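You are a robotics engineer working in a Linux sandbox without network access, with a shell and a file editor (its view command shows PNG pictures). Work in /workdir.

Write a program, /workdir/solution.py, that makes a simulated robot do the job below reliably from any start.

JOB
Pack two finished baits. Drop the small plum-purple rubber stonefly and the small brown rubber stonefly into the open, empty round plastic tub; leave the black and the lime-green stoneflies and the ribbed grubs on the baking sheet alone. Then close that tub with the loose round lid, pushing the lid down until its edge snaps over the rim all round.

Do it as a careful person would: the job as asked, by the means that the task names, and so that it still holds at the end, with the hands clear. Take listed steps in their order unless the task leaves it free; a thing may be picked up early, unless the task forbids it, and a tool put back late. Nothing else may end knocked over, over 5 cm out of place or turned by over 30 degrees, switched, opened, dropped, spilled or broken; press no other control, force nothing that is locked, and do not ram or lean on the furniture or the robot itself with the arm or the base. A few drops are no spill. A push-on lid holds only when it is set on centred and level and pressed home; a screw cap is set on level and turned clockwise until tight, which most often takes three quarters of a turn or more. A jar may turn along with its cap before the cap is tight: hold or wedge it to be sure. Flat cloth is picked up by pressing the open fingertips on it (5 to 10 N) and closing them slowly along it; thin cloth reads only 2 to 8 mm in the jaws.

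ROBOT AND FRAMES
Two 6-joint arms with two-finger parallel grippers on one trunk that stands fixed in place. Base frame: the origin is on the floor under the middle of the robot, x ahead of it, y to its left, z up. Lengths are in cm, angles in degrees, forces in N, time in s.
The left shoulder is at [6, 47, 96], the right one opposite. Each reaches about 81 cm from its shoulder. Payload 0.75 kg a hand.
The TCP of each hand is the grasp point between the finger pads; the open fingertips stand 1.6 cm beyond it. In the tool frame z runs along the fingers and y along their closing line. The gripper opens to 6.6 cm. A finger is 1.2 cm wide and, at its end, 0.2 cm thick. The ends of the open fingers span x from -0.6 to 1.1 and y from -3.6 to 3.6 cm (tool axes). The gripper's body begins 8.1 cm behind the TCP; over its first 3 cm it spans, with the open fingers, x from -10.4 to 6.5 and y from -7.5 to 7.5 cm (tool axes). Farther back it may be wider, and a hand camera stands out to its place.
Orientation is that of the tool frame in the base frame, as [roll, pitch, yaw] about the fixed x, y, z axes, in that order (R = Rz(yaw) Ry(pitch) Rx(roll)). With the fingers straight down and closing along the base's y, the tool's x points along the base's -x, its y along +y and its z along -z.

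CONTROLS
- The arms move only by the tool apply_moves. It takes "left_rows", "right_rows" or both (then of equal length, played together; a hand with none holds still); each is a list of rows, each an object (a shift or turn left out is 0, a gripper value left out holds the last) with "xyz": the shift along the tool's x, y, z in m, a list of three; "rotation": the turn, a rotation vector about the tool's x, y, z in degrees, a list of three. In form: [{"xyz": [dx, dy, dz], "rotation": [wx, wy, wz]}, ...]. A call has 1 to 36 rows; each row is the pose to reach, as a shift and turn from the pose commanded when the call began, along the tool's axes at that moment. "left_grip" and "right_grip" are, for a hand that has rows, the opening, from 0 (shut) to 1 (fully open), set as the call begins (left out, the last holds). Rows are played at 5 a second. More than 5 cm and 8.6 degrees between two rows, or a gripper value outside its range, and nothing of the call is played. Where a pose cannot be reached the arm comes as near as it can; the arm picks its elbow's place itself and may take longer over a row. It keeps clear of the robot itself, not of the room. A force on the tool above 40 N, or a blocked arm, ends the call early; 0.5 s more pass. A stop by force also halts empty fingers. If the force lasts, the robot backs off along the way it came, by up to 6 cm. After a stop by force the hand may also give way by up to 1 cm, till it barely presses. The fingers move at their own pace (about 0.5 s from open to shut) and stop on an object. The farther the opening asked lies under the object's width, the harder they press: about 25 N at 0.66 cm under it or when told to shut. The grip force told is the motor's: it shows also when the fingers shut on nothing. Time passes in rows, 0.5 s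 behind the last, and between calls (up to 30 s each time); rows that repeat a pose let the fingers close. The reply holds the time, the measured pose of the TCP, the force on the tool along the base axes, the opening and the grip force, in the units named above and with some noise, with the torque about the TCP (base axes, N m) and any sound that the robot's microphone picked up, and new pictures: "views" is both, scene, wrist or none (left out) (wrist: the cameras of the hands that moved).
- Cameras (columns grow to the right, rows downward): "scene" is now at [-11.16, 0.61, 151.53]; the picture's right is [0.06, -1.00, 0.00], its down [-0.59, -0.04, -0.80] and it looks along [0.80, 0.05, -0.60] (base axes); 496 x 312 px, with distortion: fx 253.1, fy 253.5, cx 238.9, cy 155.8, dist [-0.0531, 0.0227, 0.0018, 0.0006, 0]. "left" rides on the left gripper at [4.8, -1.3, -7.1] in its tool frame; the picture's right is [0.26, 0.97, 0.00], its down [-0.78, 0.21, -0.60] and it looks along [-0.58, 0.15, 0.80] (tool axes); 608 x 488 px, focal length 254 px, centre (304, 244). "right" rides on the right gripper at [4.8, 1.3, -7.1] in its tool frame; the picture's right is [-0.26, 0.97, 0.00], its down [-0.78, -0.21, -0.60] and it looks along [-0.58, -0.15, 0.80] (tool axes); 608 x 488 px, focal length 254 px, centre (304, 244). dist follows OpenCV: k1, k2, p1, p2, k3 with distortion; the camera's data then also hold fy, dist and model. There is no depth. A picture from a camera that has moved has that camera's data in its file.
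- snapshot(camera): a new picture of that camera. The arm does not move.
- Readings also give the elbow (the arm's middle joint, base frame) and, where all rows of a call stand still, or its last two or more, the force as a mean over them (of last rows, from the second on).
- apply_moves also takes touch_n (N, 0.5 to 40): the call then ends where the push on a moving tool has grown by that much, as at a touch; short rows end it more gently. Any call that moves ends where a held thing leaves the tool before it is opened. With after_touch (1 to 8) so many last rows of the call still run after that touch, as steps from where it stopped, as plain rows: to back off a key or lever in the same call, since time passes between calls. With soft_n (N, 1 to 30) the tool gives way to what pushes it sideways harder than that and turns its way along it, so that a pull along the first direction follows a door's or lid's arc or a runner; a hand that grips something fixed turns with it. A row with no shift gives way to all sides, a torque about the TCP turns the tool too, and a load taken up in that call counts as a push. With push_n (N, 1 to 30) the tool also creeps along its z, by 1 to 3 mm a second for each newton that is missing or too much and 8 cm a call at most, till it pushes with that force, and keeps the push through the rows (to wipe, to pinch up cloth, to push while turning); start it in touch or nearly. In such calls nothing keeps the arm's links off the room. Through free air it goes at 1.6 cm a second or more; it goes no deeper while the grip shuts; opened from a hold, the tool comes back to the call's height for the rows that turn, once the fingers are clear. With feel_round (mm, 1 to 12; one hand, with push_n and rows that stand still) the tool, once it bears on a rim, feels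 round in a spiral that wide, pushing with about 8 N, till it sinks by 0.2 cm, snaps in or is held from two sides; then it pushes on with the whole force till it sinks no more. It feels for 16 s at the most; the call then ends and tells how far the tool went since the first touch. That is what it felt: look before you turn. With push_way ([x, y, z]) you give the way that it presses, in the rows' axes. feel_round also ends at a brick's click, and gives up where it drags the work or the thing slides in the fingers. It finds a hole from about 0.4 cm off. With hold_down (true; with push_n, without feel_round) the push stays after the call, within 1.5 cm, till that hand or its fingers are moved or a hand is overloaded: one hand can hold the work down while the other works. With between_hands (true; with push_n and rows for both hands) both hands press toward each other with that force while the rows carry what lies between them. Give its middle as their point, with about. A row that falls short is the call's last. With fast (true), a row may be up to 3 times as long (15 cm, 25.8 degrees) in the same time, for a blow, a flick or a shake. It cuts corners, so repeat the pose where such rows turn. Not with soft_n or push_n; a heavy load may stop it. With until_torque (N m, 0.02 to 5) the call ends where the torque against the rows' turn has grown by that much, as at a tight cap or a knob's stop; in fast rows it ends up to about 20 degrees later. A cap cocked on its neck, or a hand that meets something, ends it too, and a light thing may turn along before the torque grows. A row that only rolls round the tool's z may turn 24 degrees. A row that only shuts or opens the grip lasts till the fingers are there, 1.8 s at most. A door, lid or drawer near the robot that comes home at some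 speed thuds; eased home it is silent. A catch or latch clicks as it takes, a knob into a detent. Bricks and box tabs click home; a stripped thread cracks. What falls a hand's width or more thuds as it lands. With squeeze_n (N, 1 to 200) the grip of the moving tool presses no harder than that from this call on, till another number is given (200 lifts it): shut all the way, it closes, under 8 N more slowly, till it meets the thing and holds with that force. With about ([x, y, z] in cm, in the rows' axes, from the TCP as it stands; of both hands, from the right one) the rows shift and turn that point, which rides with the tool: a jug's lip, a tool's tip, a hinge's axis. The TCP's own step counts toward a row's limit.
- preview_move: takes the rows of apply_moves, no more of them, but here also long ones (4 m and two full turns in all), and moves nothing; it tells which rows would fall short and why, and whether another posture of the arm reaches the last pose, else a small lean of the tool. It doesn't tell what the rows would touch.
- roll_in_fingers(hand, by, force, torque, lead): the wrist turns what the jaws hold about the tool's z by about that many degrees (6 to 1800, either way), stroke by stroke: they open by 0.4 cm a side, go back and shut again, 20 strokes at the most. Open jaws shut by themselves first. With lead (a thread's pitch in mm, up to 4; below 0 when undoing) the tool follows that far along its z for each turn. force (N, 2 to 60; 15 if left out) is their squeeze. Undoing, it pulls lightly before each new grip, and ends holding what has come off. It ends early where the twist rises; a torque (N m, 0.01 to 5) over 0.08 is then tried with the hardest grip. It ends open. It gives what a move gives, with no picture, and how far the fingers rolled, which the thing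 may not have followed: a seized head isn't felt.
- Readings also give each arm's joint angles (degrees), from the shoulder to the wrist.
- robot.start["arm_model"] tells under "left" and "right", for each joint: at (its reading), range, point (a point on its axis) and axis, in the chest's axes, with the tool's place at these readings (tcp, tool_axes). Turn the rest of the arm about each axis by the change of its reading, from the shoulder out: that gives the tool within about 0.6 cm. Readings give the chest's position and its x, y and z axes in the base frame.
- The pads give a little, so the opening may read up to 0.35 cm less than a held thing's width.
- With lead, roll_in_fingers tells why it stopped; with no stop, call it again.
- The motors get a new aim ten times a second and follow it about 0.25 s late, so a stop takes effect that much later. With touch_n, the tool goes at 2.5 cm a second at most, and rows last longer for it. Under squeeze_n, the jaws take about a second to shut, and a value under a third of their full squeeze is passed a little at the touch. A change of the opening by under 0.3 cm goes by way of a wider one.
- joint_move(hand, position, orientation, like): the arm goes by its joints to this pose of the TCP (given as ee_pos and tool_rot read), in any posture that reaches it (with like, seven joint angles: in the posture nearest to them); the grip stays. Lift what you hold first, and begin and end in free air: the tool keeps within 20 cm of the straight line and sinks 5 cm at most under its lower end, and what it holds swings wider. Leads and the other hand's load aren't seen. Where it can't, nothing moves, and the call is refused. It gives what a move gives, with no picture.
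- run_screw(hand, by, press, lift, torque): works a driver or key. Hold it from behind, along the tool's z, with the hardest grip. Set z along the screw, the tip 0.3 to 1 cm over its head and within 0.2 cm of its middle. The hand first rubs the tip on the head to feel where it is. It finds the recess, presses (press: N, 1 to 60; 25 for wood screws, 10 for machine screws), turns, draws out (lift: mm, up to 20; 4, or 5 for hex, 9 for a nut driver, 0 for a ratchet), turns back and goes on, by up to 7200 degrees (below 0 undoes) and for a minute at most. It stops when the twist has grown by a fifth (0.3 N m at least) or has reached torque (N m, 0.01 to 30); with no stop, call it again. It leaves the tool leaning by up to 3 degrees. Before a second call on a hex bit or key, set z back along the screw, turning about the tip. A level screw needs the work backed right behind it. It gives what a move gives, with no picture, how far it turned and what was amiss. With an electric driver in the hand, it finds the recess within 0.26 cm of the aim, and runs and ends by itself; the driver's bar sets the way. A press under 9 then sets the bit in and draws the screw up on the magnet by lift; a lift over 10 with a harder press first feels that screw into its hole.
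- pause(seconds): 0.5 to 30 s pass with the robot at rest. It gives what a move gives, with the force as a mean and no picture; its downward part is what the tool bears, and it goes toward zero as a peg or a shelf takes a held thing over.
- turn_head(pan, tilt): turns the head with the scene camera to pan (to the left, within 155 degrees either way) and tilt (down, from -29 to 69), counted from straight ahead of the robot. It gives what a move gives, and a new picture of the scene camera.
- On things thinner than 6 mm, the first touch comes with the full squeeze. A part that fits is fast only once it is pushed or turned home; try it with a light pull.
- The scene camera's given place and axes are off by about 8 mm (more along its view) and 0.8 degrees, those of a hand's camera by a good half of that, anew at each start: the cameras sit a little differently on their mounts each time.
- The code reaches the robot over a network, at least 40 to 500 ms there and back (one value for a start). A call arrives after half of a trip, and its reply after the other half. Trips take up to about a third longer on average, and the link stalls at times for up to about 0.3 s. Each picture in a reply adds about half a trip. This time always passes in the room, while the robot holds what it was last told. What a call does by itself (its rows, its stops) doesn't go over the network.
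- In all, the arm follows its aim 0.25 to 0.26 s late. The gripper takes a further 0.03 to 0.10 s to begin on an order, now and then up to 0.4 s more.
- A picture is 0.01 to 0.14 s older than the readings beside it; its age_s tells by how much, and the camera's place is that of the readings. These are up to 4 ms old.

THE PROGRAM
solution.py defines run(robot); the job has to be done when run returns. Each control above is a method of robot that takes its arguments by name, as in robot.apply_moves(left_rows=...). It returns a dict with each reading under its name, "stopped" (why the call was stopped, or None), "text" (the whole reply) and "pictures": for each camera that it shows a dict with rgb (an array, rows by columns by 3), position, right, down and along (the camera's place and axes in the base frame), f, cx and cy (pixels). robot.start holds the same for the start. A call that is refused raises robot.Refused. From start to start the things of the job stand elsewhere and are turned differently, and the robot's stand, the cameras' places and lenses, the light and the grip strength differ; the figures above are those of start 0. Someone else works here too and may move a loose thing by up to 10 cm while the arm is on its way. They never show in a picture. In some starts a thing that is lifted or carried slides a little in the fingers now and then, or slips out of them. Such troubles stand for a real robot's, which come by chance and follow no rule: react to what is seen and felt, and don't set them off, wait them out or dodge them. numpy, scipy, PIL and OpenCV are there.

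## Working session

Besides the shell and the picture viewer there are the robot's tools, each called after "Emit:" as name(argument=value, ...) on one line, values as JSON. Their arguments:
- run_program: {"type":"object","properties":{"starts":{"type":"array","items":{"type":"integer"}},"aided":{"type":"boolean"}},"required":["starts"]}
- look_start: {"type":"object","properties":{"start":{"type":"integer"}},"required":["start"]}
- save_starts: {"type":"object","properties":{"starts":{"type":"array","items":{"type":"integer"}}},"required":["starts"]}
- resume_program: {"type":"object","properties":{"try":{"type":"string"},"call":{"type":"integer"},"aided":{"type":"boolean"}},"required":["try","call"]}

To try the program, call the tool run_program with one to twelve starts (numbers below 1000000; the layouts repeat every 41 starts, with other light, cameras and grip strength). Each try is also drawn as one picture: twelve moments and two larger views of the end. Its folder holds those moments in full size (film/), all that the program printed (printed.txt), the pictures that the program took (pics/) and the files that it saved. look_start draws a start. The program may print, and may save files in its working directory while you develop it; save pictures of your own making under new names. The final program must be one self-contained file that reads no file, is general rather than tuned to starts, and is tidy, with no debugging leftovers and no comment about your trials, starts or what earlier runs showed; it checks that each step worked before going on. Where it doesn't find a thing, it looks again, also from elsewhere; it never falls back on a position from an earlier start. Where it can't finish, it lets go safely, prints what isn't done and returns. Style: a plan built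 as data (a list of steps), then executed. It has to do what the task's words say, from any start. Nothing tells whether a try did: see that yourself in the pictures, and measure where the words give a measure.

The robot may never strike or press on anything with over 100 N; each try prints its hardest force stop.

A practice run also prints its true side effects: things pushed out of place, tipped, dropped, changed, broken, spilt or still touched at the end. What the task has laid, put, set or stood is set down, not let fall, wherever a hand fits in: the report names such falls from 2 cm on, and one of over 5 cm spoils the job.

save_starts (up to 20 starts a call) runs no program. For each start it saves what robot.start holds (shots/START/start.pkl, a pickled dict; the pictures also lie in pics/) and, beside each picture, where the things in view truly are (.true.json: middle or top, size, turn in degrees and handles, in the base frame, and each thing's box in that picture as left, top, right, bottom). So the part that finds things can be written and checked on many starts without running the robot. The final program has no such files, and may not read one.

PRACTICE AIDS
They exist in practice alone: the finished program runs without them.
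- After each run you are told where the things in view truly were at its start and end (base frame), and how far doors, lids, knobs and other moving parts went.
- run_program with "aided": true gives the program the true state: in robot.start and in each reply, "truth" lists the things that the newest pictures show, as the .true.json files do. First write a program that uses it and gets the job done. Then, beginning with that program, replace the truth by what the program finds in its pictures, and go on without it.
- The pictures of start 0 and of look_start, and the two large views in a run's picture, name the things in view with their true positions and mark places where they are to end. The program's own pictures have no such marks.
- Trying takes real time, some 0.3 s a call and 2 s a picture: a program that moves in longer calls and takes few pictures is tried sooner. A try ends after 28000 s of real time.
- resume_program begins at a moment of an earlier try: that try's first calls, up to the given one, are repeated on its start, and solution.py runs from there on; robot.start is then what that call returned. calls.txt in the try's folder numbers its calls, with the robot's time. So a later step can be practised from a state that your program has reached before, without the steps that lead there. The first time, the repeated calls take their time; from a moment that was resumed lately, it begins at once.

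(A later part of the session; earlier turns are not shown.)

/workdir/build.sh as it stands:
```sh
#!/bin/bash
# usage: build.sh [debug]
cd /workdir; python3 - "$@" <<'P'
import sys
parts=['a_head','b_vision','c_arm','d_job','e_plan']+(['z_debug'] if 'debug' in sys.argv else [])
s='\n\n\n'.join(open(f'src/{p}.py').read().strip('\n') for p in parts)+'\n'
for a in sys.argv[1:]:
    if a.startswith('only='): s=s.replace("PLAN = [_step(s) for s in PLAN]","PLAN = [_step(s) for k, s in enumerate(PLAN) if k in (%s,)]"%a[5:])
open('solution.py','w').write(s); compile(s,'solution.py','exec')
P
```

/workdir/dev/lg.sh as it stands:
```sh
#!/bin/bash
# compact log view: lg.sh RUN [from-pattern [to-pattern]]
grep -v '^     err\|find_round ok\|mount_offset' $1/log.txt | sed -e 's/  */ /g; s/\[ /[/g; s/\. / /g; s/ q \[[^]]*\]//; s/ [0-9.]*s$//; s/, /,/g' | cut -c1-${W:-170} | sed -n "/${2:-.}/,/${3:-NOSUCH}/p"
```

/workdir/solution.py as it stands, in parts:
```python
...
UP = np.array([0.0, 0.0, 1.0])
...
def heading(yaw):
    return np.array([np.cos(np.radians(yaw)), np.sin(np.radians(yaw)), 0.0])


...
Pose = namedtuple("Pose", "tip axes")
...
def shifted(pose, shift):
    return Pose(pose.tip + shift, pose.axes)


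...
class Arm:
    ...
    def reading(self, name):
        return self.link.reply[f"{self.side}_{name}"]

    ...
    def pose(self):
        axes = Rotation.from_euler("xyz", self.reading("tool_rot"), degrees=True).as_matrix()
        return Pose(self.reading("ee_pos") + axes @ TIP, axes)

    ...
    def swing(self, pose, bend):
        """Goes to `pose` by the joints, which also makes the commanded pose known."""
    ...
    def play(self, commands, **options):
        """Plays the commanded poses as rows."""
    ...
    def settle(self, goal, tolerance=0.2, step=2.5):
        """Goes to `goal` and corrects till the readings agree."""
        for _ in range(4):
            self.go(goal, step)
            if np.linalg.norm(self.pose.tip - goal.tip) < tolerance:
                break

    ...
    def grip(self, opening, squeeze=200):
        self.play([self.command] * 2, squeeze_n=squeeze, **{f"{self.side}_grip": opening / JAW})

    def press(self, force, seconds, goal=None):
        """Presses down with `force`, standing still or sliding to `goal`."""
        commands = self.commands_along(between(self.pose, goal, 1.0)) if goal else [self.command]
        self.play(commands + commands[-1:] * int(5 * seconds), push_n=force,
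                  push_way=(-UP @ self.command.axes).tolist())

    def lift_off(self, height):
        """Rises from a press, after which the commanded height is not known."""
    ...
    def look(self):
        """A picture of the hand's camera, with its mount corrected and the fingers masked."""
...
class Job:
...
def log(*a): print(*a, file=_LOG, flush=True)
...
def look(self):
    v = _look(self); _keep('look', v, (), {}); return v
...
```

```bash
cd /workdir && dev/lg.sh runs/025_start2 | sed 's/pl\[[^]]*\] y-\?[0-9]* //; s/br\[[^]]*\] y-\?[0-9]* //'
```

```text
#1 t247 l jm tip [42.28 10.66 108.69] op 5.28
#2 t249 l r7 tip [42.58 7.23 101.82] op 5.28
#3 snapshot left tub[43.3,7.8,97.0] t0 lid[43.5,7.9,99.7] t0
#4 t253 l r16 {'push_n': 10} tip [42.64 7 100.71] op 5.28 [13.7,-15.3,20.4]
#5 snapshot left tub[43.3,7.7,97.0] t1 lid[43.5,7.7,99.6] t2
#6 t255 l r4 {'push_n': 10} tip [42.54 7.09 100.71] op 5.25 [14.9,-16.7,20.0]
#7 snapshot left tub[43.2,7.8,97.0] t1 lid[43.5,7.8,99.7] t2
#8 t257 l r4 {'push_n': 10} tip [42.4 7.18 100.71] op 5.29 [15.3,-18.4,22.1]
#9 snapshot left tub[43.2,7.8,97.0] t1 lid[43.3,7.9,99.7] t2
#10 t258 l r4 {'push_n': 10} tip [42.21 7.35 100.75] op 5.29 [16.0,-18.2,21.7]
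#11 snapshot left tub[43.1,7.9,97.1] t2 lid[43.1,8.0,99.7] t3
#12 t260 l r4 {'push_n': 10} tip [42.05 7.5 100.73] op 5.29 [14.7,-17.8,21.7]
#13 snapshot left tub[43.0,8.0,97.0] t2 lid[43.0,8.2,99.7] t3
#14 t262 l r4 {'push_n': 10} tip [41.83 7.69 100.72] op 5.3 [14.2,-16.6,20.3]
#15 snapshot left tub[42.9,8.1,97.1] t2 lid[42.8,8.4,99.7] t3
#16 t263 l r4 {'push_n': 10} tip [41.69 7.86 100.71] op 5.29 [15.5,-17.3,21.2]
#17 snapshot left tub[42.7,8.3,97.1] t2 lid[42.6,8.6,99.7] t3
#18 t265 l r4 {'push_n': 10} tip [41.51 8.02 100.71] op 5.31 [15.6,-17.5,20.5]
#19 snapshot left tub[42.6,8.5,97.1] t3 lid[42.5,8.7,99.7] t3
#20 t267 l r4 {'push_n': 10} tip [41.32 8.22 100.7 ] op 5.3 [15.2,-17.1,20.7]
#21 snapshot left tub[42.5,8.7,97.1] t3 lid[42.3,8.9,99.7] t3
#22 t268 l r4 {'push_n': 10} tip [41.09 8.41 100.68] op 5.3 [14.4,-17.4,20.6]
#23 snapshot left tub[42.3,8.9,97.2] t4 lid[42.1,9.1,99.8] t4
#24 t270 l r4 {'push_n': 10} tip [40.94 8.55 100.71] op 5.28 [15.3,-16.4,21.4]
#25 snapshot left tub[42.2,9.0,97.2] t4 lid[41.9,9.3,99.8] t4
#26 t272 l r3 tip [40.64 9.01 101.47] op 5.28 heard: snap
#27 t272 l r2 tip [40.63 9.05 102.69] op 5.28
#28 t273 l jm tip [40.64 9.01 102.48] op 5.28
#29 snapshot left tub[41.9,9.3,97.0] t0 lid[41.9,9.6,99.6] t0
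#30 t276 l r8 tip [36.72 13.52 110.48] op 5.28
#31 t277 l r2 {'left_grip': 1.0} tip [36.69 13.58 110.57] op 6.59
#32 snapshot left tub[41.9,9.3,97.0] t0 lid[41.9,9.6,99.6] t0
#33 t279 l r4 tip [36.64 13.63 111.95] op 6.59
#34 t283 l jm tip [32.8 12.79 110.85] op 6.59
#35 t284 l r4 tip [32.61 13.26 110.97] op 6.59
#36 snapshot left tub[41.9,9.3,97.0] t0 lid[41.9,9.6,99.6] t0
 fit_round [41.72 11.34 97.42] axis [3.8 2 ] sup 0.70
#37 t288 l r8 tip [35.02 13.52 99.47] op 6.59
#38 snapshot left tub[41.9,9.3,97.0] t0 lid[41.9,9.6,99.6] t0
 fit_round [42.79 12.21 98.27] axis [2.5 2.2] sup 0.96
#39 t291 l r11 tip [38.59 13.59 100.53] op 6.59
#40 snapshot left tub[41.9,9.3,97.0] t0 lid[41.9,9.6,99.6] t0
#41 t294 l r6 tip [38.62 13.59 101.16] op 6.59
#42 snapshot left tub[41.9,9.3,97.0] t0 lid[41.9,9.6,99.6] t0
#43 t296 l r6 tip [38.68 13.66 101.87] op 6.59
#44 snapshot left tub[41.9,9.3,97.0] t1 lid[41.9,9.6,99.6] t1
#45 t298 l r6 tip [38.66 13.63 102.55] op 6.59
#46 snapshot left tub[41.8,9.4,97.3] t5 lid[42.0,9.6,99.9] t5
#47 t300 l r6 tip [38.66 13.67 103.31] op 6.59
#48 snapshot left tub[41.6,9.6,97.6] t10 lid[42.0,9.6,100.2] t10
#49 t303 l r13 tip [38.56 13.62 100.67] op 6.59
#50 snapshot left tub[41.6,9.5,97.0] t0 lid[41.6,9.8,99.6] t0
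```

```bash
cd /workdir && cat > dev/x9.py <<'E'
def run(robot):
  try:
    job=Job(robot); A=job.hand=job.arms[0]; A.swing(A.pose,1); job.arms[1].parked=True
    c=np.array([42.56,7.19,99.4]); ax=A.pose.axes; c=c+0.4*heading(-46)
    A.grip(0.3); A.settle(Pose(c+2.5*UP,ax),0.3); A.look()
    for force in (4,8,12,16):
        A.press(force,3.0); A.look()
        if 'snap' in job.link.heard: break
    for k in range(8):
        A.play([shifted(A.command,0.3*UP)]*3); log(A.reading('force')); A.look()
  except Exception: log(traceback.format_exc())
  finally: pickle.dump(_REC, open('rec.pkl', 'wb'))
E
./build.sh debug && cat dev/x9.py >> solution.py
```

```text
(no output)
```

Emit:
resume_program(try="022_start2", call=145, aided=true)

```text
start 2: the program ran to its end; ended at 279 s after 28 calls; force stops 0; side effects: tub/cap is still touched; picture: runs/026_start2/film.png
truly, at the start (base frame, cm): plum stonefly middle [52.5, 27.0, 94.3], turned 27.0 degrees; bait tub middle [43.7, 7.9, 97.0], turned 99.0 degrees; brown stonefly middle [42.5, 29.9, 94.3], turned -133.0 degrees; tool drawer middle [48.6, -37.4, 83.5], slid to 0.0 (shut 0.0, open 30.0); jug cap middle [66.9, 12.0, 101.2], turned -90.0 degrees; tub lid middle [47.0, -10.0, 94.6], turned -90.0 degrees; hook drawer middle [48.6, 5.4, 83.5], slid to 0.0 (shut 0.0, open 30.0); tub lid middle [67.9, 9.7, 99.9], turned -90.0 degrees
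truly, at the end (base frame, cm): plum stonefly middle [52.5, 27.0, 94.3], turned 27.0 degrees; bait tub middle [43.4, 7.9, 97.0], turned 97.0 degrees; brown stonefly middle [45.1, 29.5, 94.3], turned 83.0 degrees; tub lid middle [43.4, 8.0, 99.7], turned -88.0 degrees; hook drawer middle [48.6, 5.4, 83.5], slid to 0.0 (shut 0.0, open 30.0); plastisol puck middle [67.9, 9.7, 96.7], turned -90.0 degrees; bait tub middle [67.9, 9.7, 97.4], turned -90.0 degrees; amber grub middle [70.3, -8.8, 94.9]; olive grub middle [73.0, -9.6, 94.9], turned -88.0 degrees; baking sheet middle [77.0, 0.6, 95.2], turned -88.0 degrees; olive grub middle [75.0, -9.6, 94.9], turned -88.0 degrees; olive grub middle [71.6, -17.1, 94.9], turned -88.0 degrees; olive grub middle [77.0, -10.0, 94.9], turned -88.0 degrees; olive grub middle [73.5, -17.1, 94.9], turned -89.0 degrees; tool drawer middle [48.6, -37.4, 83.5], slid to 0.0 (shut 0.0, open 30.0); black stonefly middle [80.5, 19.9, 94.7], turned -35.0 degrees
truly, parts that move: tool drawer slides from 0 (shut) to 300 (open) mm: 0 at the start, 0 to 0 on the way, 0 at the end; hook drawer slides from 0 (shut) to 300 (open) mm: 0 at the start, 0 to 0 on the way, 0 at the end
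```

```bash
cd /workdir && dev/lg.sh runs/026_start2 | sed 's/pl\[[^]]*\] y-\?[0-9]* //; s/br\[[^]]*\] y-\?[0-9]* //'
```

```text
#1 t247 l jm tip [42.28 10.66 108.69] op 5.28
#2 t248 l r2 {'left_grip': 0.045454545454545456} tip [42.38 10.63 107.92] op 0.31
#3 t250 l r6 tip [42.84 6.86 101.9 ] op 0.31
#4 snapshot left tub[43.3,7.8,97.0] t0 lid[43.5,7.9,99.7] t0
#5 t254 l r16 {'push_n': 4} tip [42.88 6.78 100.55] op 0.28 [6.9,-7.7,12.6]
#6 snapshot left tub[43.3,7.8,97.0] t0 lid[43.5,7.8,99.6] t0
#7 t258 l r16 {'push_n': 8} tip [42.94 6.71 100.5 ] op 0.28 [9.3,-9.7,18.5]
#8 snapshot left tub[43.3,7.8,96.9] t0 lid[43.6,7.8,99.6] t1
#9 t262 l r16 {'push_n': 12} tip [43 6.65 100.53] op 0.28 [13.2,-14.6,25.9]
#10 snapshot left tub[43.4,7.7,96.9] t0 lid[43.6,7.7,99.6] t1
#11 t266 l r16 {'push_n': 16} tip [43.03 6.63 100.51] op 0.28 [5.9,-8.2,24.1]
#12 snapshot left tub[43.4,7.7,96.9] t0 lid[43.7,7.7,99.6] t1
#13 t268 l r3 tip [42.99 6.67 100.53] op 0.28
[-7.4,7.0,12.8]
#14 snapshot left tub[43.4,7.8,96.9] t0 lid[43.6,7.7,99.6] t1
#15 t270 l r3 tip [42.91 6.79 100.53] op 0.28
[-10.6,13.2,6.0]
#16 snapshot left tub[43.3,7.8,96.9] t0 lid[43.6,7.8,99.6] t1
#17 t271 l r3 tip [42.86 6.83 100.53] op 0.28
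[-12.9,14.3,3.9]
#18 snapshot left tub[43.3,7.8,96.9] t0 lid[43.5,7.9,99.6] t1
#19 t272 l r3 tip [42.82 6.86 100.57] op 0.28
[-14.3,15.6,1.8]
#20 snapshot left tub[43.3,7.8,97.0] t0 lid[43.5,7.9,99.6] t0
#21 t274 l r3 tip [42.79 6.88 100.58] op 0.28
[-15.7,15.1,0.0]
#22 snapshot left tub[43.3,7.8,97.0] t0 lid[43.5,7.9,99.6] t0
#23 t275 l r3 tip [42.76 6.9 100.59] op 0.28
[-16.4,18.7,-3.4]
#24 snapshot left tub[43.3,7.9,97.0] t0 lid[43.4,7.9,99.6] t0
#25 t277 l r3 tip [42.76 6.92 100.6 ] op 0.28
[-17.6,18.8,-4.2]
#26 snapshot left tub[43.2,7.9,97.0] t0 lid[43.4,7.9,99.6] t0
#27 t278 l r3 tip [42.7 6.93 100.63] op 0.28
[-17.1,18.4,-8.1]
#28 snapshot left tub[43.4,7.9,97.0] t0 lid[43.4,8.0,99.7] t0
```

```bash
cd /workdir && cat > dev/x9.py <<'E'
def run(robot):
  try:
    job=Job(robot); A=job.hand=job.arms[0]; A.swing(A.pose,1); job.arms[1].parked=True
    c=np.array([42.56,7.19,99.4]); ax=A.pose.axes; c=c+0.4*heading(-46); snapped=lambda:'snap' in job.link.heard
    A.grip(0.3); A.settle(Pose(c+2.5*UP,ax),0.3); log('T1')
    A.press(12,3.0); A.look(); z=A.pose.tip[2]
    while A.pose.tip[2]<z+0.5 and not snapped(): A.play([shifted(A.command,0.1*k*UP) for k in range(1,6)]); A.look()
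    A.lift_off(1); A.look()
    if snapped(): return
    for force in (12,18):
        log('T2'); A.settle(Pose(c+2.5*UP,ax),0.3); A.press(force,3.0); A.look(); A.lift_off(2); A.look()
        if snapped(): return
    log('T4'); A.settle(Pose(c+2.5*UP,ax),0.3); A.press(3,2)
    A.play([A.command]*30,push_n=16,feel_round=4,push_way=(-UP@ax).tolist()); log(job.link.reply['text'][-500:]); A.look(); A.lift_off(2); A.look()
  except Exception: log(traceback.format_exc())
  finally: pickle.dump(_REC, open('rec.pkl', 'wb'))
E
./build.sh debug && cat dev/x9.py >> solution.py
```

```text
(no output)
```

Emit:
resume_program(try="022_start2", call=145, aided=true)

```text
start 2: the program ran to its end; ended at 264 s after 16 calls; force stops 0; side effects: none; picture: runs/027_start2/film.png
truly, at the start (base frame, cm): plum stonefly middle [52.5, 27.0, 94.3], turned 27.0 degrees; bait tub middle [43.7, 7.9, 97.0], turned 99.0 degrees; brown stonefly middle [42.5, 29.9, 94.3], turned -133.0 degrees; tool drawer middle [48.6, -37.4, 83.5], slid to 0.0 (shut 0.0, open 30.0); jug cap middle [66.9, 12.0, 101.2], turned -90.0 degrees; tub lid middle [47.0, -10.0, 94.6], turned -90.0 degrees; hook drawer middle [48.6, 5.4, 83.5], slid to 0.0 (shut 0.0, open 30.0); tub lid middle [67.9, 9.7, 99.9], turned -90.0 degrees
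truly, at the end (base frame, cm): plum stonefly middle [52.5, 27.0, 94.3], turned 27.0 degrees; bait tub middle [43.4, 7.9, 97.0], turned 98.0 degrees; brown stonefly middle [45.1, 29.5, 94.3], turned 83.0 degrees; tub lid middle [43.4, 8.0, 99.7], turned -88.0 degrees; hook drawer middle [48.6, 5.4, 83.5], slid to 0.0 (shut 0.0, open 30.0); plastisol puck middle [67.9, 9.7, 96.7], turned -90.0 degrees; bait tub middle [67.9, 9.7, 97.4], turned -90.0 degrees; amber grub middle [70.3, -8.8, 94.9]; olive grub middle [73.0, -9.6, 94.9], turned -88.0 degrees; baking sheet middle [77.0, 0.6, 95.2], turned -88.0 degrees; olive grub middle [75.0, -9.6, 94.9], turned -88.0 degrees; olive grub middle [71.6, -17.1, 94.9], turned -88.0 degrees; olive grub middle [77.0, -10.0, 94.9], turned -88.0 degrees; olive grub middle [73.5, -17.1, 94.9], turned -89.0 degrees; tool drawer middle [48.6, -37.4, 83.5], slid to 0.0 (shut 0.0, open 30.0); black stonefly middle [80.5, 19.9, 94.7], turned -35.0 degrees
truly, parts that move: tool drawer slides from 0 (shut) to 300 (open) mm: 0 at the start, 0 to 0 on the way, 0 at the end; hook drawer slides from 0 (shut) to 300 (open) mm: 0 at the start, 0 to 0 on the way, 0 at the end
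```

```bash
cd /workdir && dev/lg.sh runs/027_start2 | sed 's/pl\[[^]]*\] y-\?[0-9]* //; s/br\[[^]]*\] y-\?[0-9]* //'
```

```text
#1 t247 l jm tip [42.28 10.66 108.69] op 5.28
#2 t248 l r2 {'left_grip': 0.045454545454545456} tip [42.38 10.63 107.92] op 0.31
#3 t250 l r6 tip [42.84 6.86 101.9 ] op 0.31
T1
#4 t254 l r16 {'push_n': 12} tip [42.95 6.69 100.52] op 0.28 [13.6,-15.5,22.5]
#5 snapshot left tub[43.3,7.8,96.9] t0 lid[43.6,7.7,99.6] t1
#6 t256 l r5 tip [42.9 6.76 100.56] op 0.28
#7 snapshot left tub[43.3,7.8,97.0] t0 lid[43.6,7.8,99.6] t1
#8 t258 l r5 tip [42.79 6.91 100.6 ] op 0.28
#9 snapshot left tub[43.3,7.8,97.0] t0 lid[43.4,7.9,99.7] t0
#10 t260 l r5 tip [42.7 6.95 100.65] op 0.33
#11 snapshot left tub[43.4,7.9,97.0] t0 lid[43.4,8.0,99.7] t0
#12 t261 l r5 tip [42.7 6.93 101.04] op 0.33 heard: snap
#13 snapshot left tub[43.4,7.9,97.0] t0 lid[43.4,8.0,99.7] t0
#14 t263 l r2 tip [42.7 6.94 101.97] op 0.33
#15 t264 l jm tip [42.73 6.92 101.68] op 0.33
#16 snapshot left tub[43.4,7.9,97.0] t0 lid[43.4,8.0,99.7] t0
```

```bash
cd /workdir && ls && wc -l src/* && cat build.sh && cat src/a_head.py
```

```text
build.sh
dev
pics
runs
shots
solution.py
src
src_v1
src_v2
start0
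  134 src/a_head.py
  303 src/b_vision.py
  249 src/c_arm.py
  451 src/d_job.py
   37 src/e_plan.py
   83 src/z_debug.py
 1257 total
#!/bin/bash
# usage: build.sh [debug]
cd /workdir; python3 - "$@" <<'P'
import sys
parts=['a_head','b_vision','c_arm','d_job','e_plan']+(['z_debug'] if 'debug' in sys.argv else [])
s='\n\n\n'.join(open(f'src/{p}.py').read().strip('\n') for p in parts)+'\n'
for a in sys.argv[1:]:
    if a.startswith('only='): s=s.replace("PLAN = [_step(s) for s in PLAN]","PLAN = [_step(s) for k, s in enumerate(PLAN) if k in (%s,)]"%a[5:])
open('solution.py','w').write(s); compile(s,'solution.py','exec')
P
"""Pack the plum and the brown stonefly into the open tub and snap its lid on.

The lid is wider than the jaws, so it is slid over the bench's front edge, pinched
there, hooked over the tub's far rim, let down and pressed until it snaps.
Lengths are in cm, angles in degrees, and places in the robot's base frame.
"""
from collections import Counter, namedtuple
from itertools import product

import cv2
import numpy as np
from scipy.ndimage import gaussian_filter, gaussian_filter1d, map_coordinates
from scipy.spatial.transform import Rotation

UP = np.array([0.0, 0.0, 1.0])
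BENCH = 94.0  # height datum of the bench top; each hand is levelled against it by sight

# Round things, as convex parts, each given by the (radius, height) of its circles.
LID = (((5.7, 0.0), (5.7, 0.2)), ((5.6, 0.2), (5.49, 1.2)))
TUB = (((4.24, 0.36), (4.99, 4.86)), ((5.1, 4.86), (5.1, 5.9)))
LID_RADIUS, LID_HEIGHT, SKIRT_RADIUS, SEAT_HEIGHT = 5.7, 1.2, 5.4, 5.1
TUB_RADIUS, TUB_HEIGHT, TUB_FLOOR_RADIUS = 5.1, 5.9, 4.0

# The hand, in its tool frame.
JAW = 6.6
TIP = np.array([0.4, 0.0, 1.6])  # middle between the fingers' ends
TIP_X = (0.94, -0.09)  # corners of a finger's end
FLARE = (0.195, 0.5, -0.18)  # growth per cm behind the end: camera side, outward, far side

# The arms: six joints each, with the elbow above and a ball wrist.
SHOULDER = {"left": np.array([6.0, 47.0, 96.0]), "right": np.array([6.0, -47.0, 96.0])}
JOINT_SIGNS = {"left": np.array([-1, 1, 1, -1, 1, -1]), "right": np.ones(6)}
JOINT_LOW = np.array([-170, -100, 17, -170, -100, -170])
JOINT_HIGH = np.array([170, 67, 160, 170, 123, 170])
UPPER_ARM, FOREARM, ELBOW_OFFSET = 30.59, 30.0, 11.23
HAND = np.array([0.0, 0.0, 20.0])  # from the wrist to the TCP
# Degrees by which a joint trails its command, rising and falling: unloaded, and per cm of lever.
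TRAIL = np.array([[-0.11, -0.53, -0.05, -0.18, -0.27, -0.13], [0.14, 0.05, 0.82, 0.14, 0.23, 0.2]])
TRAIL_BY_LEVER = np.array([[0, 0.017, 0, 0.08, 0.065, 0], [0, 0.052, 0, 0.08, 0.065, 0]])
EASY_REACH = 57.0  # of the wrist, with the elbow well bent
PARK = np.array([24.0, 0.0, 20.0])  # from the shoulder
TRAVEL_HEIGHT = BENCH + 18

WORK_MIDDLE, WORK_RADIUS = np.array([45.0, 0.0, BENCH]), 45.0  # what the arms reach
SEARCH = ((9, 0), (5, 14), (-6, 14), (5, 28), (-6, 28), (-9, 0), (5, -14), (-6, -14), (16, 14))
LOOK_DISTANCE = 11.0
FLY_OPENING, RELEASE_OPENING, FLY_SQUEEZE = 3.0, 1.6, 15
SLIDE_OPENING, PRESS_OPENING = 2.6, 5.3
BRINK = 2.8  # how far the lid's middle stays on the bench when its rim hangs over
BITE = 0.62  # of the fingertips on the lid: so shallow that they pass outside the tub's rim
PINCH_PITCH, HOOK_PITCH = 5, 14
OVERSHOOT, HOOK_DEPTH = 0.9, 0.55  # of the lid's far skirt, beyond and below the tub's rim
HOOKING = ((OVERSHOOT, 2.0, 2.5), (OVERSHOOT, 0, 0.7), (0.3, 0, 0.3), (-0.3, 0, 0.3))  # gap, height, step
PRESSES = ((0, 15), (90, 15), (45, 21))  # roll of the hand, force


class Trouble(Exception):
    """A step did not work; the plan says where to take the job up again."""


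# ---------------------------------------------------------------- geometry

def unit(v):
    return np.asarray(v, float) / np.linalg.norm(v)


def flat(v):
    return np.array([v[0], v[1], 0.0])


def flat_distance(a, b):
    return np.linalg.norm((a - b)[..., :2], axis=-1)


def at_height(p, z):
    return np.array([p[0], p[1], z])


def heading(yaw):
    return np.array([np.cos(np.radians(yaw)), np.sin(np.radians(yaw)), 0.0])


def bearing(v):
    return np.degrees(np.arctan2(v[1], v[0]))


def wrap(angle, period=360.0):
    return (angle + period / 2) % period - period / 2


def turn(vector):
    return Rotation.from_rotvec(vector, degrees=True).as_matrix()


def turn_vector(matrix):
    return Rotation.from_matrix(matrix).as_rotvec(degrees=True)


def tilt_to(axis):
    """The least rotation that takes the upright to `axis`."""
    about = np.cross(UP, axis)
    sine = np.linalg.norm(about)
    return turn(about * np.degrees(np.arctan2(sine, axis[2])) / max(sine, 1e-9))


def about_y(angle):
    c, s = np.cos(np.radians(angle)), np.sin(np.radians(angle))
    return np.array([[c, 0, s], [0, 1, 0], [-s, 0, c]])


def about_z(angle):
    c, s = np.cos(np.radians(angle)), np.sin(np.radians(angle))
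    return np.array([[c, -s, 0], [s, c, 0], [0, 0, 1]])


def pointing(yaw, lean, roll=0.0):
    """Tool axes with the fingers leaning from straight down toward `yaw`."""
    return about_z(yaw) @ about_y(180 - lean) @ about_z(roll)


def circles(shape, count):
    a = np.linspace(0, 2 * np.pi, count, endpoint=False)
    return np.concatenate([np.c_[r * np.cos(a), r * np.sin(a), np.full(count, z)]
                           for r, z in shape])


def grid(*axes):
    return np.stack(np.meshgrid(*axes, indexing="ij"), -1).reshape(-1, len(axes))


def span(half, step):
    return np.arange(-half, half + step / 2, step)
```

```bash
cd /workdir && cat src/b_vision.py
```

```text
# ---------------------------------------------------------------- pictures

Round = namedtuple("Round", "foot axis support")  # support: share of the outline seen
Fly = namedtuple("Fly", "kind place yaw score")
Edge = namedtuple("Edge", "point inward")


def sample(image, uv):
    return map_coordinates(image, [uv[..., 1], uv[..., 0]], order=1, mode="nearest")


def ramp(x, low, high):
    return np.clip((x - low) / (high - low), 0, 1)


def disc(diameter):
    size = int(diameter) // 2 * 2 + 1
    return cv2.getStructuringElement(cv2.MORPH_ELLIPSE, (size, size))


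class View:
    """A picture with its camera; `hidden` marks the pixels that the hand covers."""

    def __init__(self, picture, position=None, axes=None):
        self.lens = picture
        self.position = np.array(picture["position"] if position is None else position, float)
        self.axes = camera_axes(picture) if axes is None else axes
        self.rgb = picture["rgb"].astype(np.float32)
        self.smooth = cv2.GaussianBlur(self.rgb, (0, 0), 0.8)
        red, blue = self.smooth[..., 0], self.smooth[..., 2]
        self.warmth = (red - blue) / (red + blue + 20)
        self.value = self.smooth.max(2)
        self.blue = blue
        wood = (self.warmth > 0.13) & (self.value > 120)
        self.wood_warmth = np.median(self.warmth[wood]) if wood.any() else 0.3
        self.wood_value = np.percentile(self.value[wood], 70) if wood.any() else 220.0
        self.wood = ramp(self.warmth / self.wood_warmth, 0.35, 0.65) * ramp(
            self.value / self.wood_value, 0.25, 0.4)
        self.hidden = np.zeros(self.value.shape, np.uint8)

    def project(self, points):
        """Pixels of the points; those behind the camera land far outside the picture."""
        local = (np.asarray(points, float) - self.position) @ self.axes
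        depth = np.maximum(local[..., 2], 0.05)
        x, y = local[..., 0] / depth, local[..., 1] / depth
        if self.lens.get("dist") is not None:
            k1, k2, p1, p2, k3 = self.lens["dist"]
            r2 = np.minimum(x * x + y * y, 3.0)
            gain = 1 + r2 * (k1 + r2 * (k2 + r2 * k3))
            x, y = (x * gain + 2 * p1 * x * y + p2 * (r2 + 2 * x * x),
                    y * gain + p1 * (r2 + 2 * y * y) + 2 * p2 * x * y)
        return np.stack([self.lens["cx"] + self.lens["f"] * x,
                         self.lens["cy"] + self.lens.get("fy", self.lens["f"]) * y], -1)

    def sees(self, uv):
        rows, columns = self.value.shape
        inside = ((uv > 2) & (uv < [columns - 3, rows - 3])).all(-1)
        return inside & (sample(self.hidden.astype(np.float32), uv) < 0.01)

    def hide(self, points):
        """Marks the convex hull of the points as covered."""
        uv = np.clip(self.project(points), -5000, 5000).astype(np.int32)
        mask = cv2.fillConvexPoly(np.zeros_like(self.hidden), cv2.convexHull(uv), 1)
        self.hidden |= cv2.dilate(mask, disc(7))

    def level_by(self, thing):
        """Turns the camera about the foot of `thing` so that this stands upright."""
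        rotation = tilt_to(thing.axis).T
        self.position = thing.foot + rotation @ (self.position - thing.foot)
        self.axes = rotation @ self.axes


def camera_axes(picture):
    return np.column_stack([picture["right"], picture["down"], picture["along"]])


def finger_corners(side, opening, back):
    """A finger's outline: from `back` cm behind its end, round the end, and back."""
    near = np.array([TIP_X[0], side * opening / 2, TIP[2]])
    far = np.array([TIP_X[1], side * opening / 2, TIP[2]])
    return np.array([near + back * np.array([FLARE[0], side * FLARE[1], -1]), near,
                     far, far + back * np.array([FLARE[2], 0, -1])])


def mount_offset(view, opening):
    """How far a hand camera truly sits from its given place, judged by the fingers' edges.

    `view` is in the tool frame. Returns the offset and the contrast that it explains.
    """
    points, ahead = [], []
    for side in (-1, 1):
        corners = finger_corners(side, opening, 1.5)[::side]
        for (a, b), t in product(zip(corners, corners[1:]), np.linspace(0.1, 0.9, 8)):
            points.append(a + (b - a) * t)
            ahead.append(a + (b - a) * (t + 0.01))
    shade = np.log(view.rgb.max(2) + 15)
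    best = np.zeros(3)
    for half, step, gap in ((1.6, 0.2, 4.0), (0.3, 0.06, 1.5), (0.08, 0.02, 1.0)):
        offsets = best + grid(*[span(half, step)] * 3)
        uv = view.project(np.array(points) - offsets[:, None])
        along = view.project(np.array(ahead) - offsets[:, None]) - uv
        out = along[..., ::-1] * [-gap, gap] / np.linalg.norm(along, axis=-1, keepdims=True)
        blurred = gaussian_filter(shade, gap / 2)
        contrast = np.tanh((sample(blurred, uv + out) - sample(blurred, uv - out)) / 0.9).mean(1)
        best = offsets[contrast.argmax()]
    return best, contrast.max()


def spot_round(view, shape, feet):
    """The foot among `feet` at which `shape` best stands out from bare wood, and its score."""
    directions = circles(((1, 0),), 20)[:, :2]
    uv = view.project(feet[:, None] + circles(shape[0][:1] + shape[-1][-1:], 24))
    outline = np.take_along_axis(uv, (uv @ directions.T).argmax(1)[..., None], 1)
    middle = outline.mean(1, keepdims=True)

    def ring(scale):
        pixels = middle + scale * (outline - middle)
        return pixels, view.sees(pixels)

    def mean(image, scale):
        pixels, seen = ring(scale)
        return (sample(image, pixels) * seen).sum(1) / (seen.sum(1) + 1.5)

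    plastic = (1 - view.wood) * ramp(view.value / view.wood_value, 0.18, 0.3)
    if shape is TUB:
        colour = plastic * ramp(view.blue / view.wood_value, 0.95, 0.75) * ramp(
            view.warmth / view.wood_warmth, 0.25, -0.05)
    else:
        colour = plastic * ramp(view.blue / view.wood_value, 0.5, 0.8)
    score = (mean(colour, 0.87) * (mean(plastic, 0.6) + mean(plastic, 0.3)) / 2
             * (mean(view.wood, 1.17) + mean(view.wood, 1.35)) / 2)
    return feet[score.argmax()], score.max()


def hull_samples(view, body):
    """Points of `body` evenly spaced round its outline in the picture, with the normals there."""
    uv = np.clip(view.project(body), -3000, 3000).astype(np.float32)
    order = cv2.convexHull(uv, returnPoints=False)[:, 0]
    order = np.r_[order, order[0]]
    sides = np.diff(uv[order], axis=0)
    lengths = np.linalg.norm(sides, axis=1)
    way = np.r_[0, np.cumsum(lengths)]
    steps = (np.arange(160) + 0.5) / 160 * way[-1]
    k = np.searchsorted(way, steps) - 1
    share = ((steps - way[k]) / lengths[k])[:, None]
    return (body[order[k]] * (1 - share) + body[order[k + 1]] * share,
            sides[k, ::-1] * [1, -1] / lengths[k, None])


def contours(view, shape, foot, axis):
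    """Points on the outline of `shape` and on its parts' near upper edges, with their normals."""
    def sampled(rings):
        return hull_samples(view, foot + circles(rings, 90) @ tilt_to(axis).T)

    hulls = [sampled(part) for part in shape]
    points, normals = (np.vstack(column) for column in zip(*hulls))
    beyond = view.project(points) + 0.3 * normals
    outer = np.all([(beyond @ n.T - (view.project(p) * n).sum(1)).max(1) > 0 for p, n in hulls], 0)
    edges = [(points[outer], normals[outer])]
    for part in shape:
        points, normals = (column[::2] for column in sampled(part[-1:]))
        near = ((points - foot - part[-1][1] * axis) * (view.position - points)).sum(1) > 0
        edges.append((points[near], normals[near]))
    return (np.vstack(column) for column in zip(*edges))


def edge_profiles(view, uv, normals, steps):
    """At `steps` pixels along each normal: the change of colour, and how like an outline it is."""
    lines = uv[:, None] + steps[:, None] * normals[:, None]
    inner, outer = lines - normals[:, None], lines + normals[:, None]
    change = np.linalg.norm([sample(plane, outer) - sample(plane, inner)
                             for plane in view.smooth.transpose(2, 0, 1)], axis=0)
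    inner, outer = 3 * inner - 2 * lines, 3 * outer - 2 * lines
    return change, (np.tanh(change / 35) * view.sees(inner) * view.sees(outer)
                    * (1 - 0.8 * sample(view.wood, inner)) * (0.7 + 0.3 * sample(view.wood, outer)))


def fit_round(view, shape, foot, doubt, axis=UP):
    """Fits the pose of `shape` to its outline: first by a narrowing search, then finely.

    `doubt` tells how far `foot` and `axis` may be off: sideways, in height and in tilt.
    """
    doubts, random = np.array(doubt, float)[[0, 0, 1, 2, 2]], np.random.default_rng(0)
    offset, spread, support = np.zeros(5), np.eye(5), 0.0  # in units of the doubts

    def moved(offset):
        return foot + (offset * doubts)[:3], turn(np.r_[(offset * doubts)[3:], 0]) @ axis

    for searching in [True] * 7 + [False] * 4:
        middle, upright = moved(offset)
        points, normals = contours(view, shape, middle, upright)
        uv = view.project(points)
        motions = list(np.eye(3)) + [np.radians(np.cross(a, points - middle)) for a in np.eye(3)[:2]]
        slopes = np.column_stack([((view.project(points + 0.01 * motion) - uv) * normals).sum(1)
                                  for motion in motions]) * 100 * doubts
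        rows = np.arange(len(uv))
        if searching:
            trials = random.multivariate_normal(np.zeros(5), spread, 2000)
            shifts = np.clip(trials @ slopes.T, -40, 40)
            reach = np.ceil(abs(shifts).max())
            likeness = edge_profiles(view, uv, normals, span(reach, 0.5))[1]
            likeness = gaussian_filter1d(likeness, 0.5 + 0.5 * shifts.std(), axis=1)
            score = likeness[rows, np.round(2 * (shifts + reach)).astype(int)].mean(1)
            best = trials[np.argsort(score - 0.003 * ((offset + trials) ** 2).sum(1))[-60:]]
            offset, spread = offset + best.mean(0), 1.5 * np.cov(best.T)
        else:
            steps = span(2.5, 0.1)
            change, likeness = edge_profiles(view, uv, normals, steps)
            crest = (change > np.roll(change, 1, 1)) & (change >= np.roll(change, -1, 1))
            likeness = likeness * crest * (abs(steps) < 2.45)
            peak = (likeness / (1 + (steps / 2) ** 2)).argmax(1)
            gaps, found = steps[peak], likeness[rows, peak]
            weighted = slopes.T * found / (1 + (gaps / 0.7) ** 2) / 2
            offset = offset + np.linalg.solve(weighted @ slopes + np.eye(5), weighted @ gaps - offset)
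            support = np.mean((found > 0.25) & (abs(gaps) < 1.0))
    return Round(*moved(offset), support)


def find_round(view, shape, near, radius, height_doubt, tilt_doubt):
    """The lid or the tub within `radius` of the foot point `near`, or None."""
    offsets = grid(span(radius, 1.0), span(radius, 1.0), [0.0])
    foot, score = spot_round(view, shape, near + offsets[np.hypot(*offsets.T[:2]) <= radius])
    if score < 0.15:
        return None
    found = fit_round(view, shape, foot, (0.8, height_doubt, tilt_doubt))
    return found if found.support > 0.3 else None


def find_front_edge(view, near, yaws, farthest):
    """The nearest line on the robot's side of `near` at which the lit bench top ends."""
    shade = np.log(cv2.GaussianBlur(view.rgb[..., 0], (0, 0), 0.6) + 10)
    distances, sideways = np.arange(-1, farthest, 0.1), span(24, 1.0)
    best = None
    for yaw in yaws:
        inward, along = heading(yaw), heading(yaw + 90)
        uv = view.project(near - distances[:, None, None] * inward + sideways[:, None] * along)
        light, wood, seen = sample(shade, uv), sample(view.wood, uv), view.sees(uv)
        seen = seen[:-8] & seen[8:]
        lit = wood * (light > np.log(0.7 * view.wood_value))
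        drop = np.clip(light[:-8] - light[8:], -0.3, 0.3) * lit[:-8] * seen
        strength = drop.sum(1) / (seen.sum(1) + 10)
        weight = np.convolve(strength, np.ones(7) / 7, "same") * (1 - distances[4:-4] / 80)
        k = weight.argmax()
        if strength[k] > 0.035 and (best is None or weight[k] > best[0]):
            best = weight[k], Edge(near - distances[k + 4] * inward, inward)


def top_view(view, middle, half, scale):
    """The level square round `middle` as if seen from above: places, log colours, wood, seen."""
    axis = span(half, 1 / scale)
    places = (middle + grid(axis, axis, [0.0])).reshape(len(axis), -1, 3)
    uv = np.clip(view.project(places), -10, 2000).astype(np.float32)
    colours, wood = (cv2.remap(image.astype(np.float32), uv, None, cv2.INTER_LINEAR)
                     for image in (view.rgb, view.wood))
    return places, np.log(cv2.GaussianBlur(colours, (0, 0), scale / 10) + 5), wood, view.sees(uv)


def match_oval(image, yaw, scale):
    """How like a fly's oval along `yaw` the image is at each place, and how strongly so."""
    axis = np.arange(-int(2.4 * scale), int(2.4 * scale) + 1) / scale
    along, across = (grid(axis, axis) @ about_z(yaw)[:2, :2]).T.reshape(2, len(axis), -1)
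    window = ramp(np.hypot(along / 2.4, across / 1.5), 1.0, 0.8)
    window /= window.sum()
    oval = ramp(np.hypot(along / 1.5, across / 0.55), 1.3, 0.6)
    oval -= (window * oval).sum()
    oval_spread, joint = (window * oval ** 2).sum(), cv2.filter2D(image, -1, window * oval)
    spread = cv2.filter2D(image ** 2, -1, window) - cv2.filter2D(image, -1, window) ** 2
    return joint / np.sqrt((abs(spread) + 1e-3) * oval_spread), joint / oval_spread


def find_flies(view, middle, half, least=0.6):
    """The stoneflies within `half` of `middle`: dark, grainy ovals with wood all round."""
    scale, yaws = min(10, 150 / half), np.arange(0, 180, 10)
    places, top, wood, seen = top_view(view, middle + 0.4 * UP, half + 2, scale)
    dark = np.log(0.9 * view.wood_value) - top[..., :2].mean(2)
    detail = dark - cv2.GaussianBlur(dark, (0, 0), scale / 5)
    likeness, depth = np.stack([match_oval(dark * seen, yaw, scale) for yaw in yaws], 1)
    scores = likeness * ramp(depth, 0.05, 0.35)
    best, flies = scores.max(0) * (seen & (flat_distance(places, middle) < half)), []
    for row, column in np.argwhere((best > least) & (best == cv2.dilate(best, disc(3 * scale)))):
        place = at_height(places[row, column], middle[2])
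        away = flat_distance(places, place)
        core, ring = seen & (away < 0.5), seen & (abs(away - 1.7) < 0.3)
        score = best[row, column] * ramp(detail[seen & (away < 1)].std(), 0.005, 0.045)
        if score > least and seen[away < 2].mean() > 0.7 and wood[ring].mean() > 0.8:
            red, green, blue = np.median(top[ring], axis=0) - top[core].mean(0)
            kind = "plum" if green - (red + blue) / 2 > 0.22 * green else "brown"
            flies.append(Fly(kind, place, yaws[scores[:, row, column].argmax()], score))
    return flies


def find_flies_in_tub(view, foot):
    """The places of the stoneflies in the tub by kind, by how they differ from its floor."""
    places, top, _, seen = top_view(view, foot + 0.7 * UP, TUB_FLOOR_RADIUS, 10)
    floor = seen & (flat_distance(places, foot) < TUB_FLOOR_RADIUS - 0.2)
    if not floor.any():
        return {}
    red, green, blue = (top[floor] - np.median(top[floor], axis=0)).T
    patches = {"plum": (red - green > 0.3) & (blue > green - 0.05),
               "brown": (green - blue > 0.13) & (green < -0.1)}
    return {kind: places[floor][patch].mean(0) for kind, patch in patches.items()
            if patch.sum() > 30}
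```

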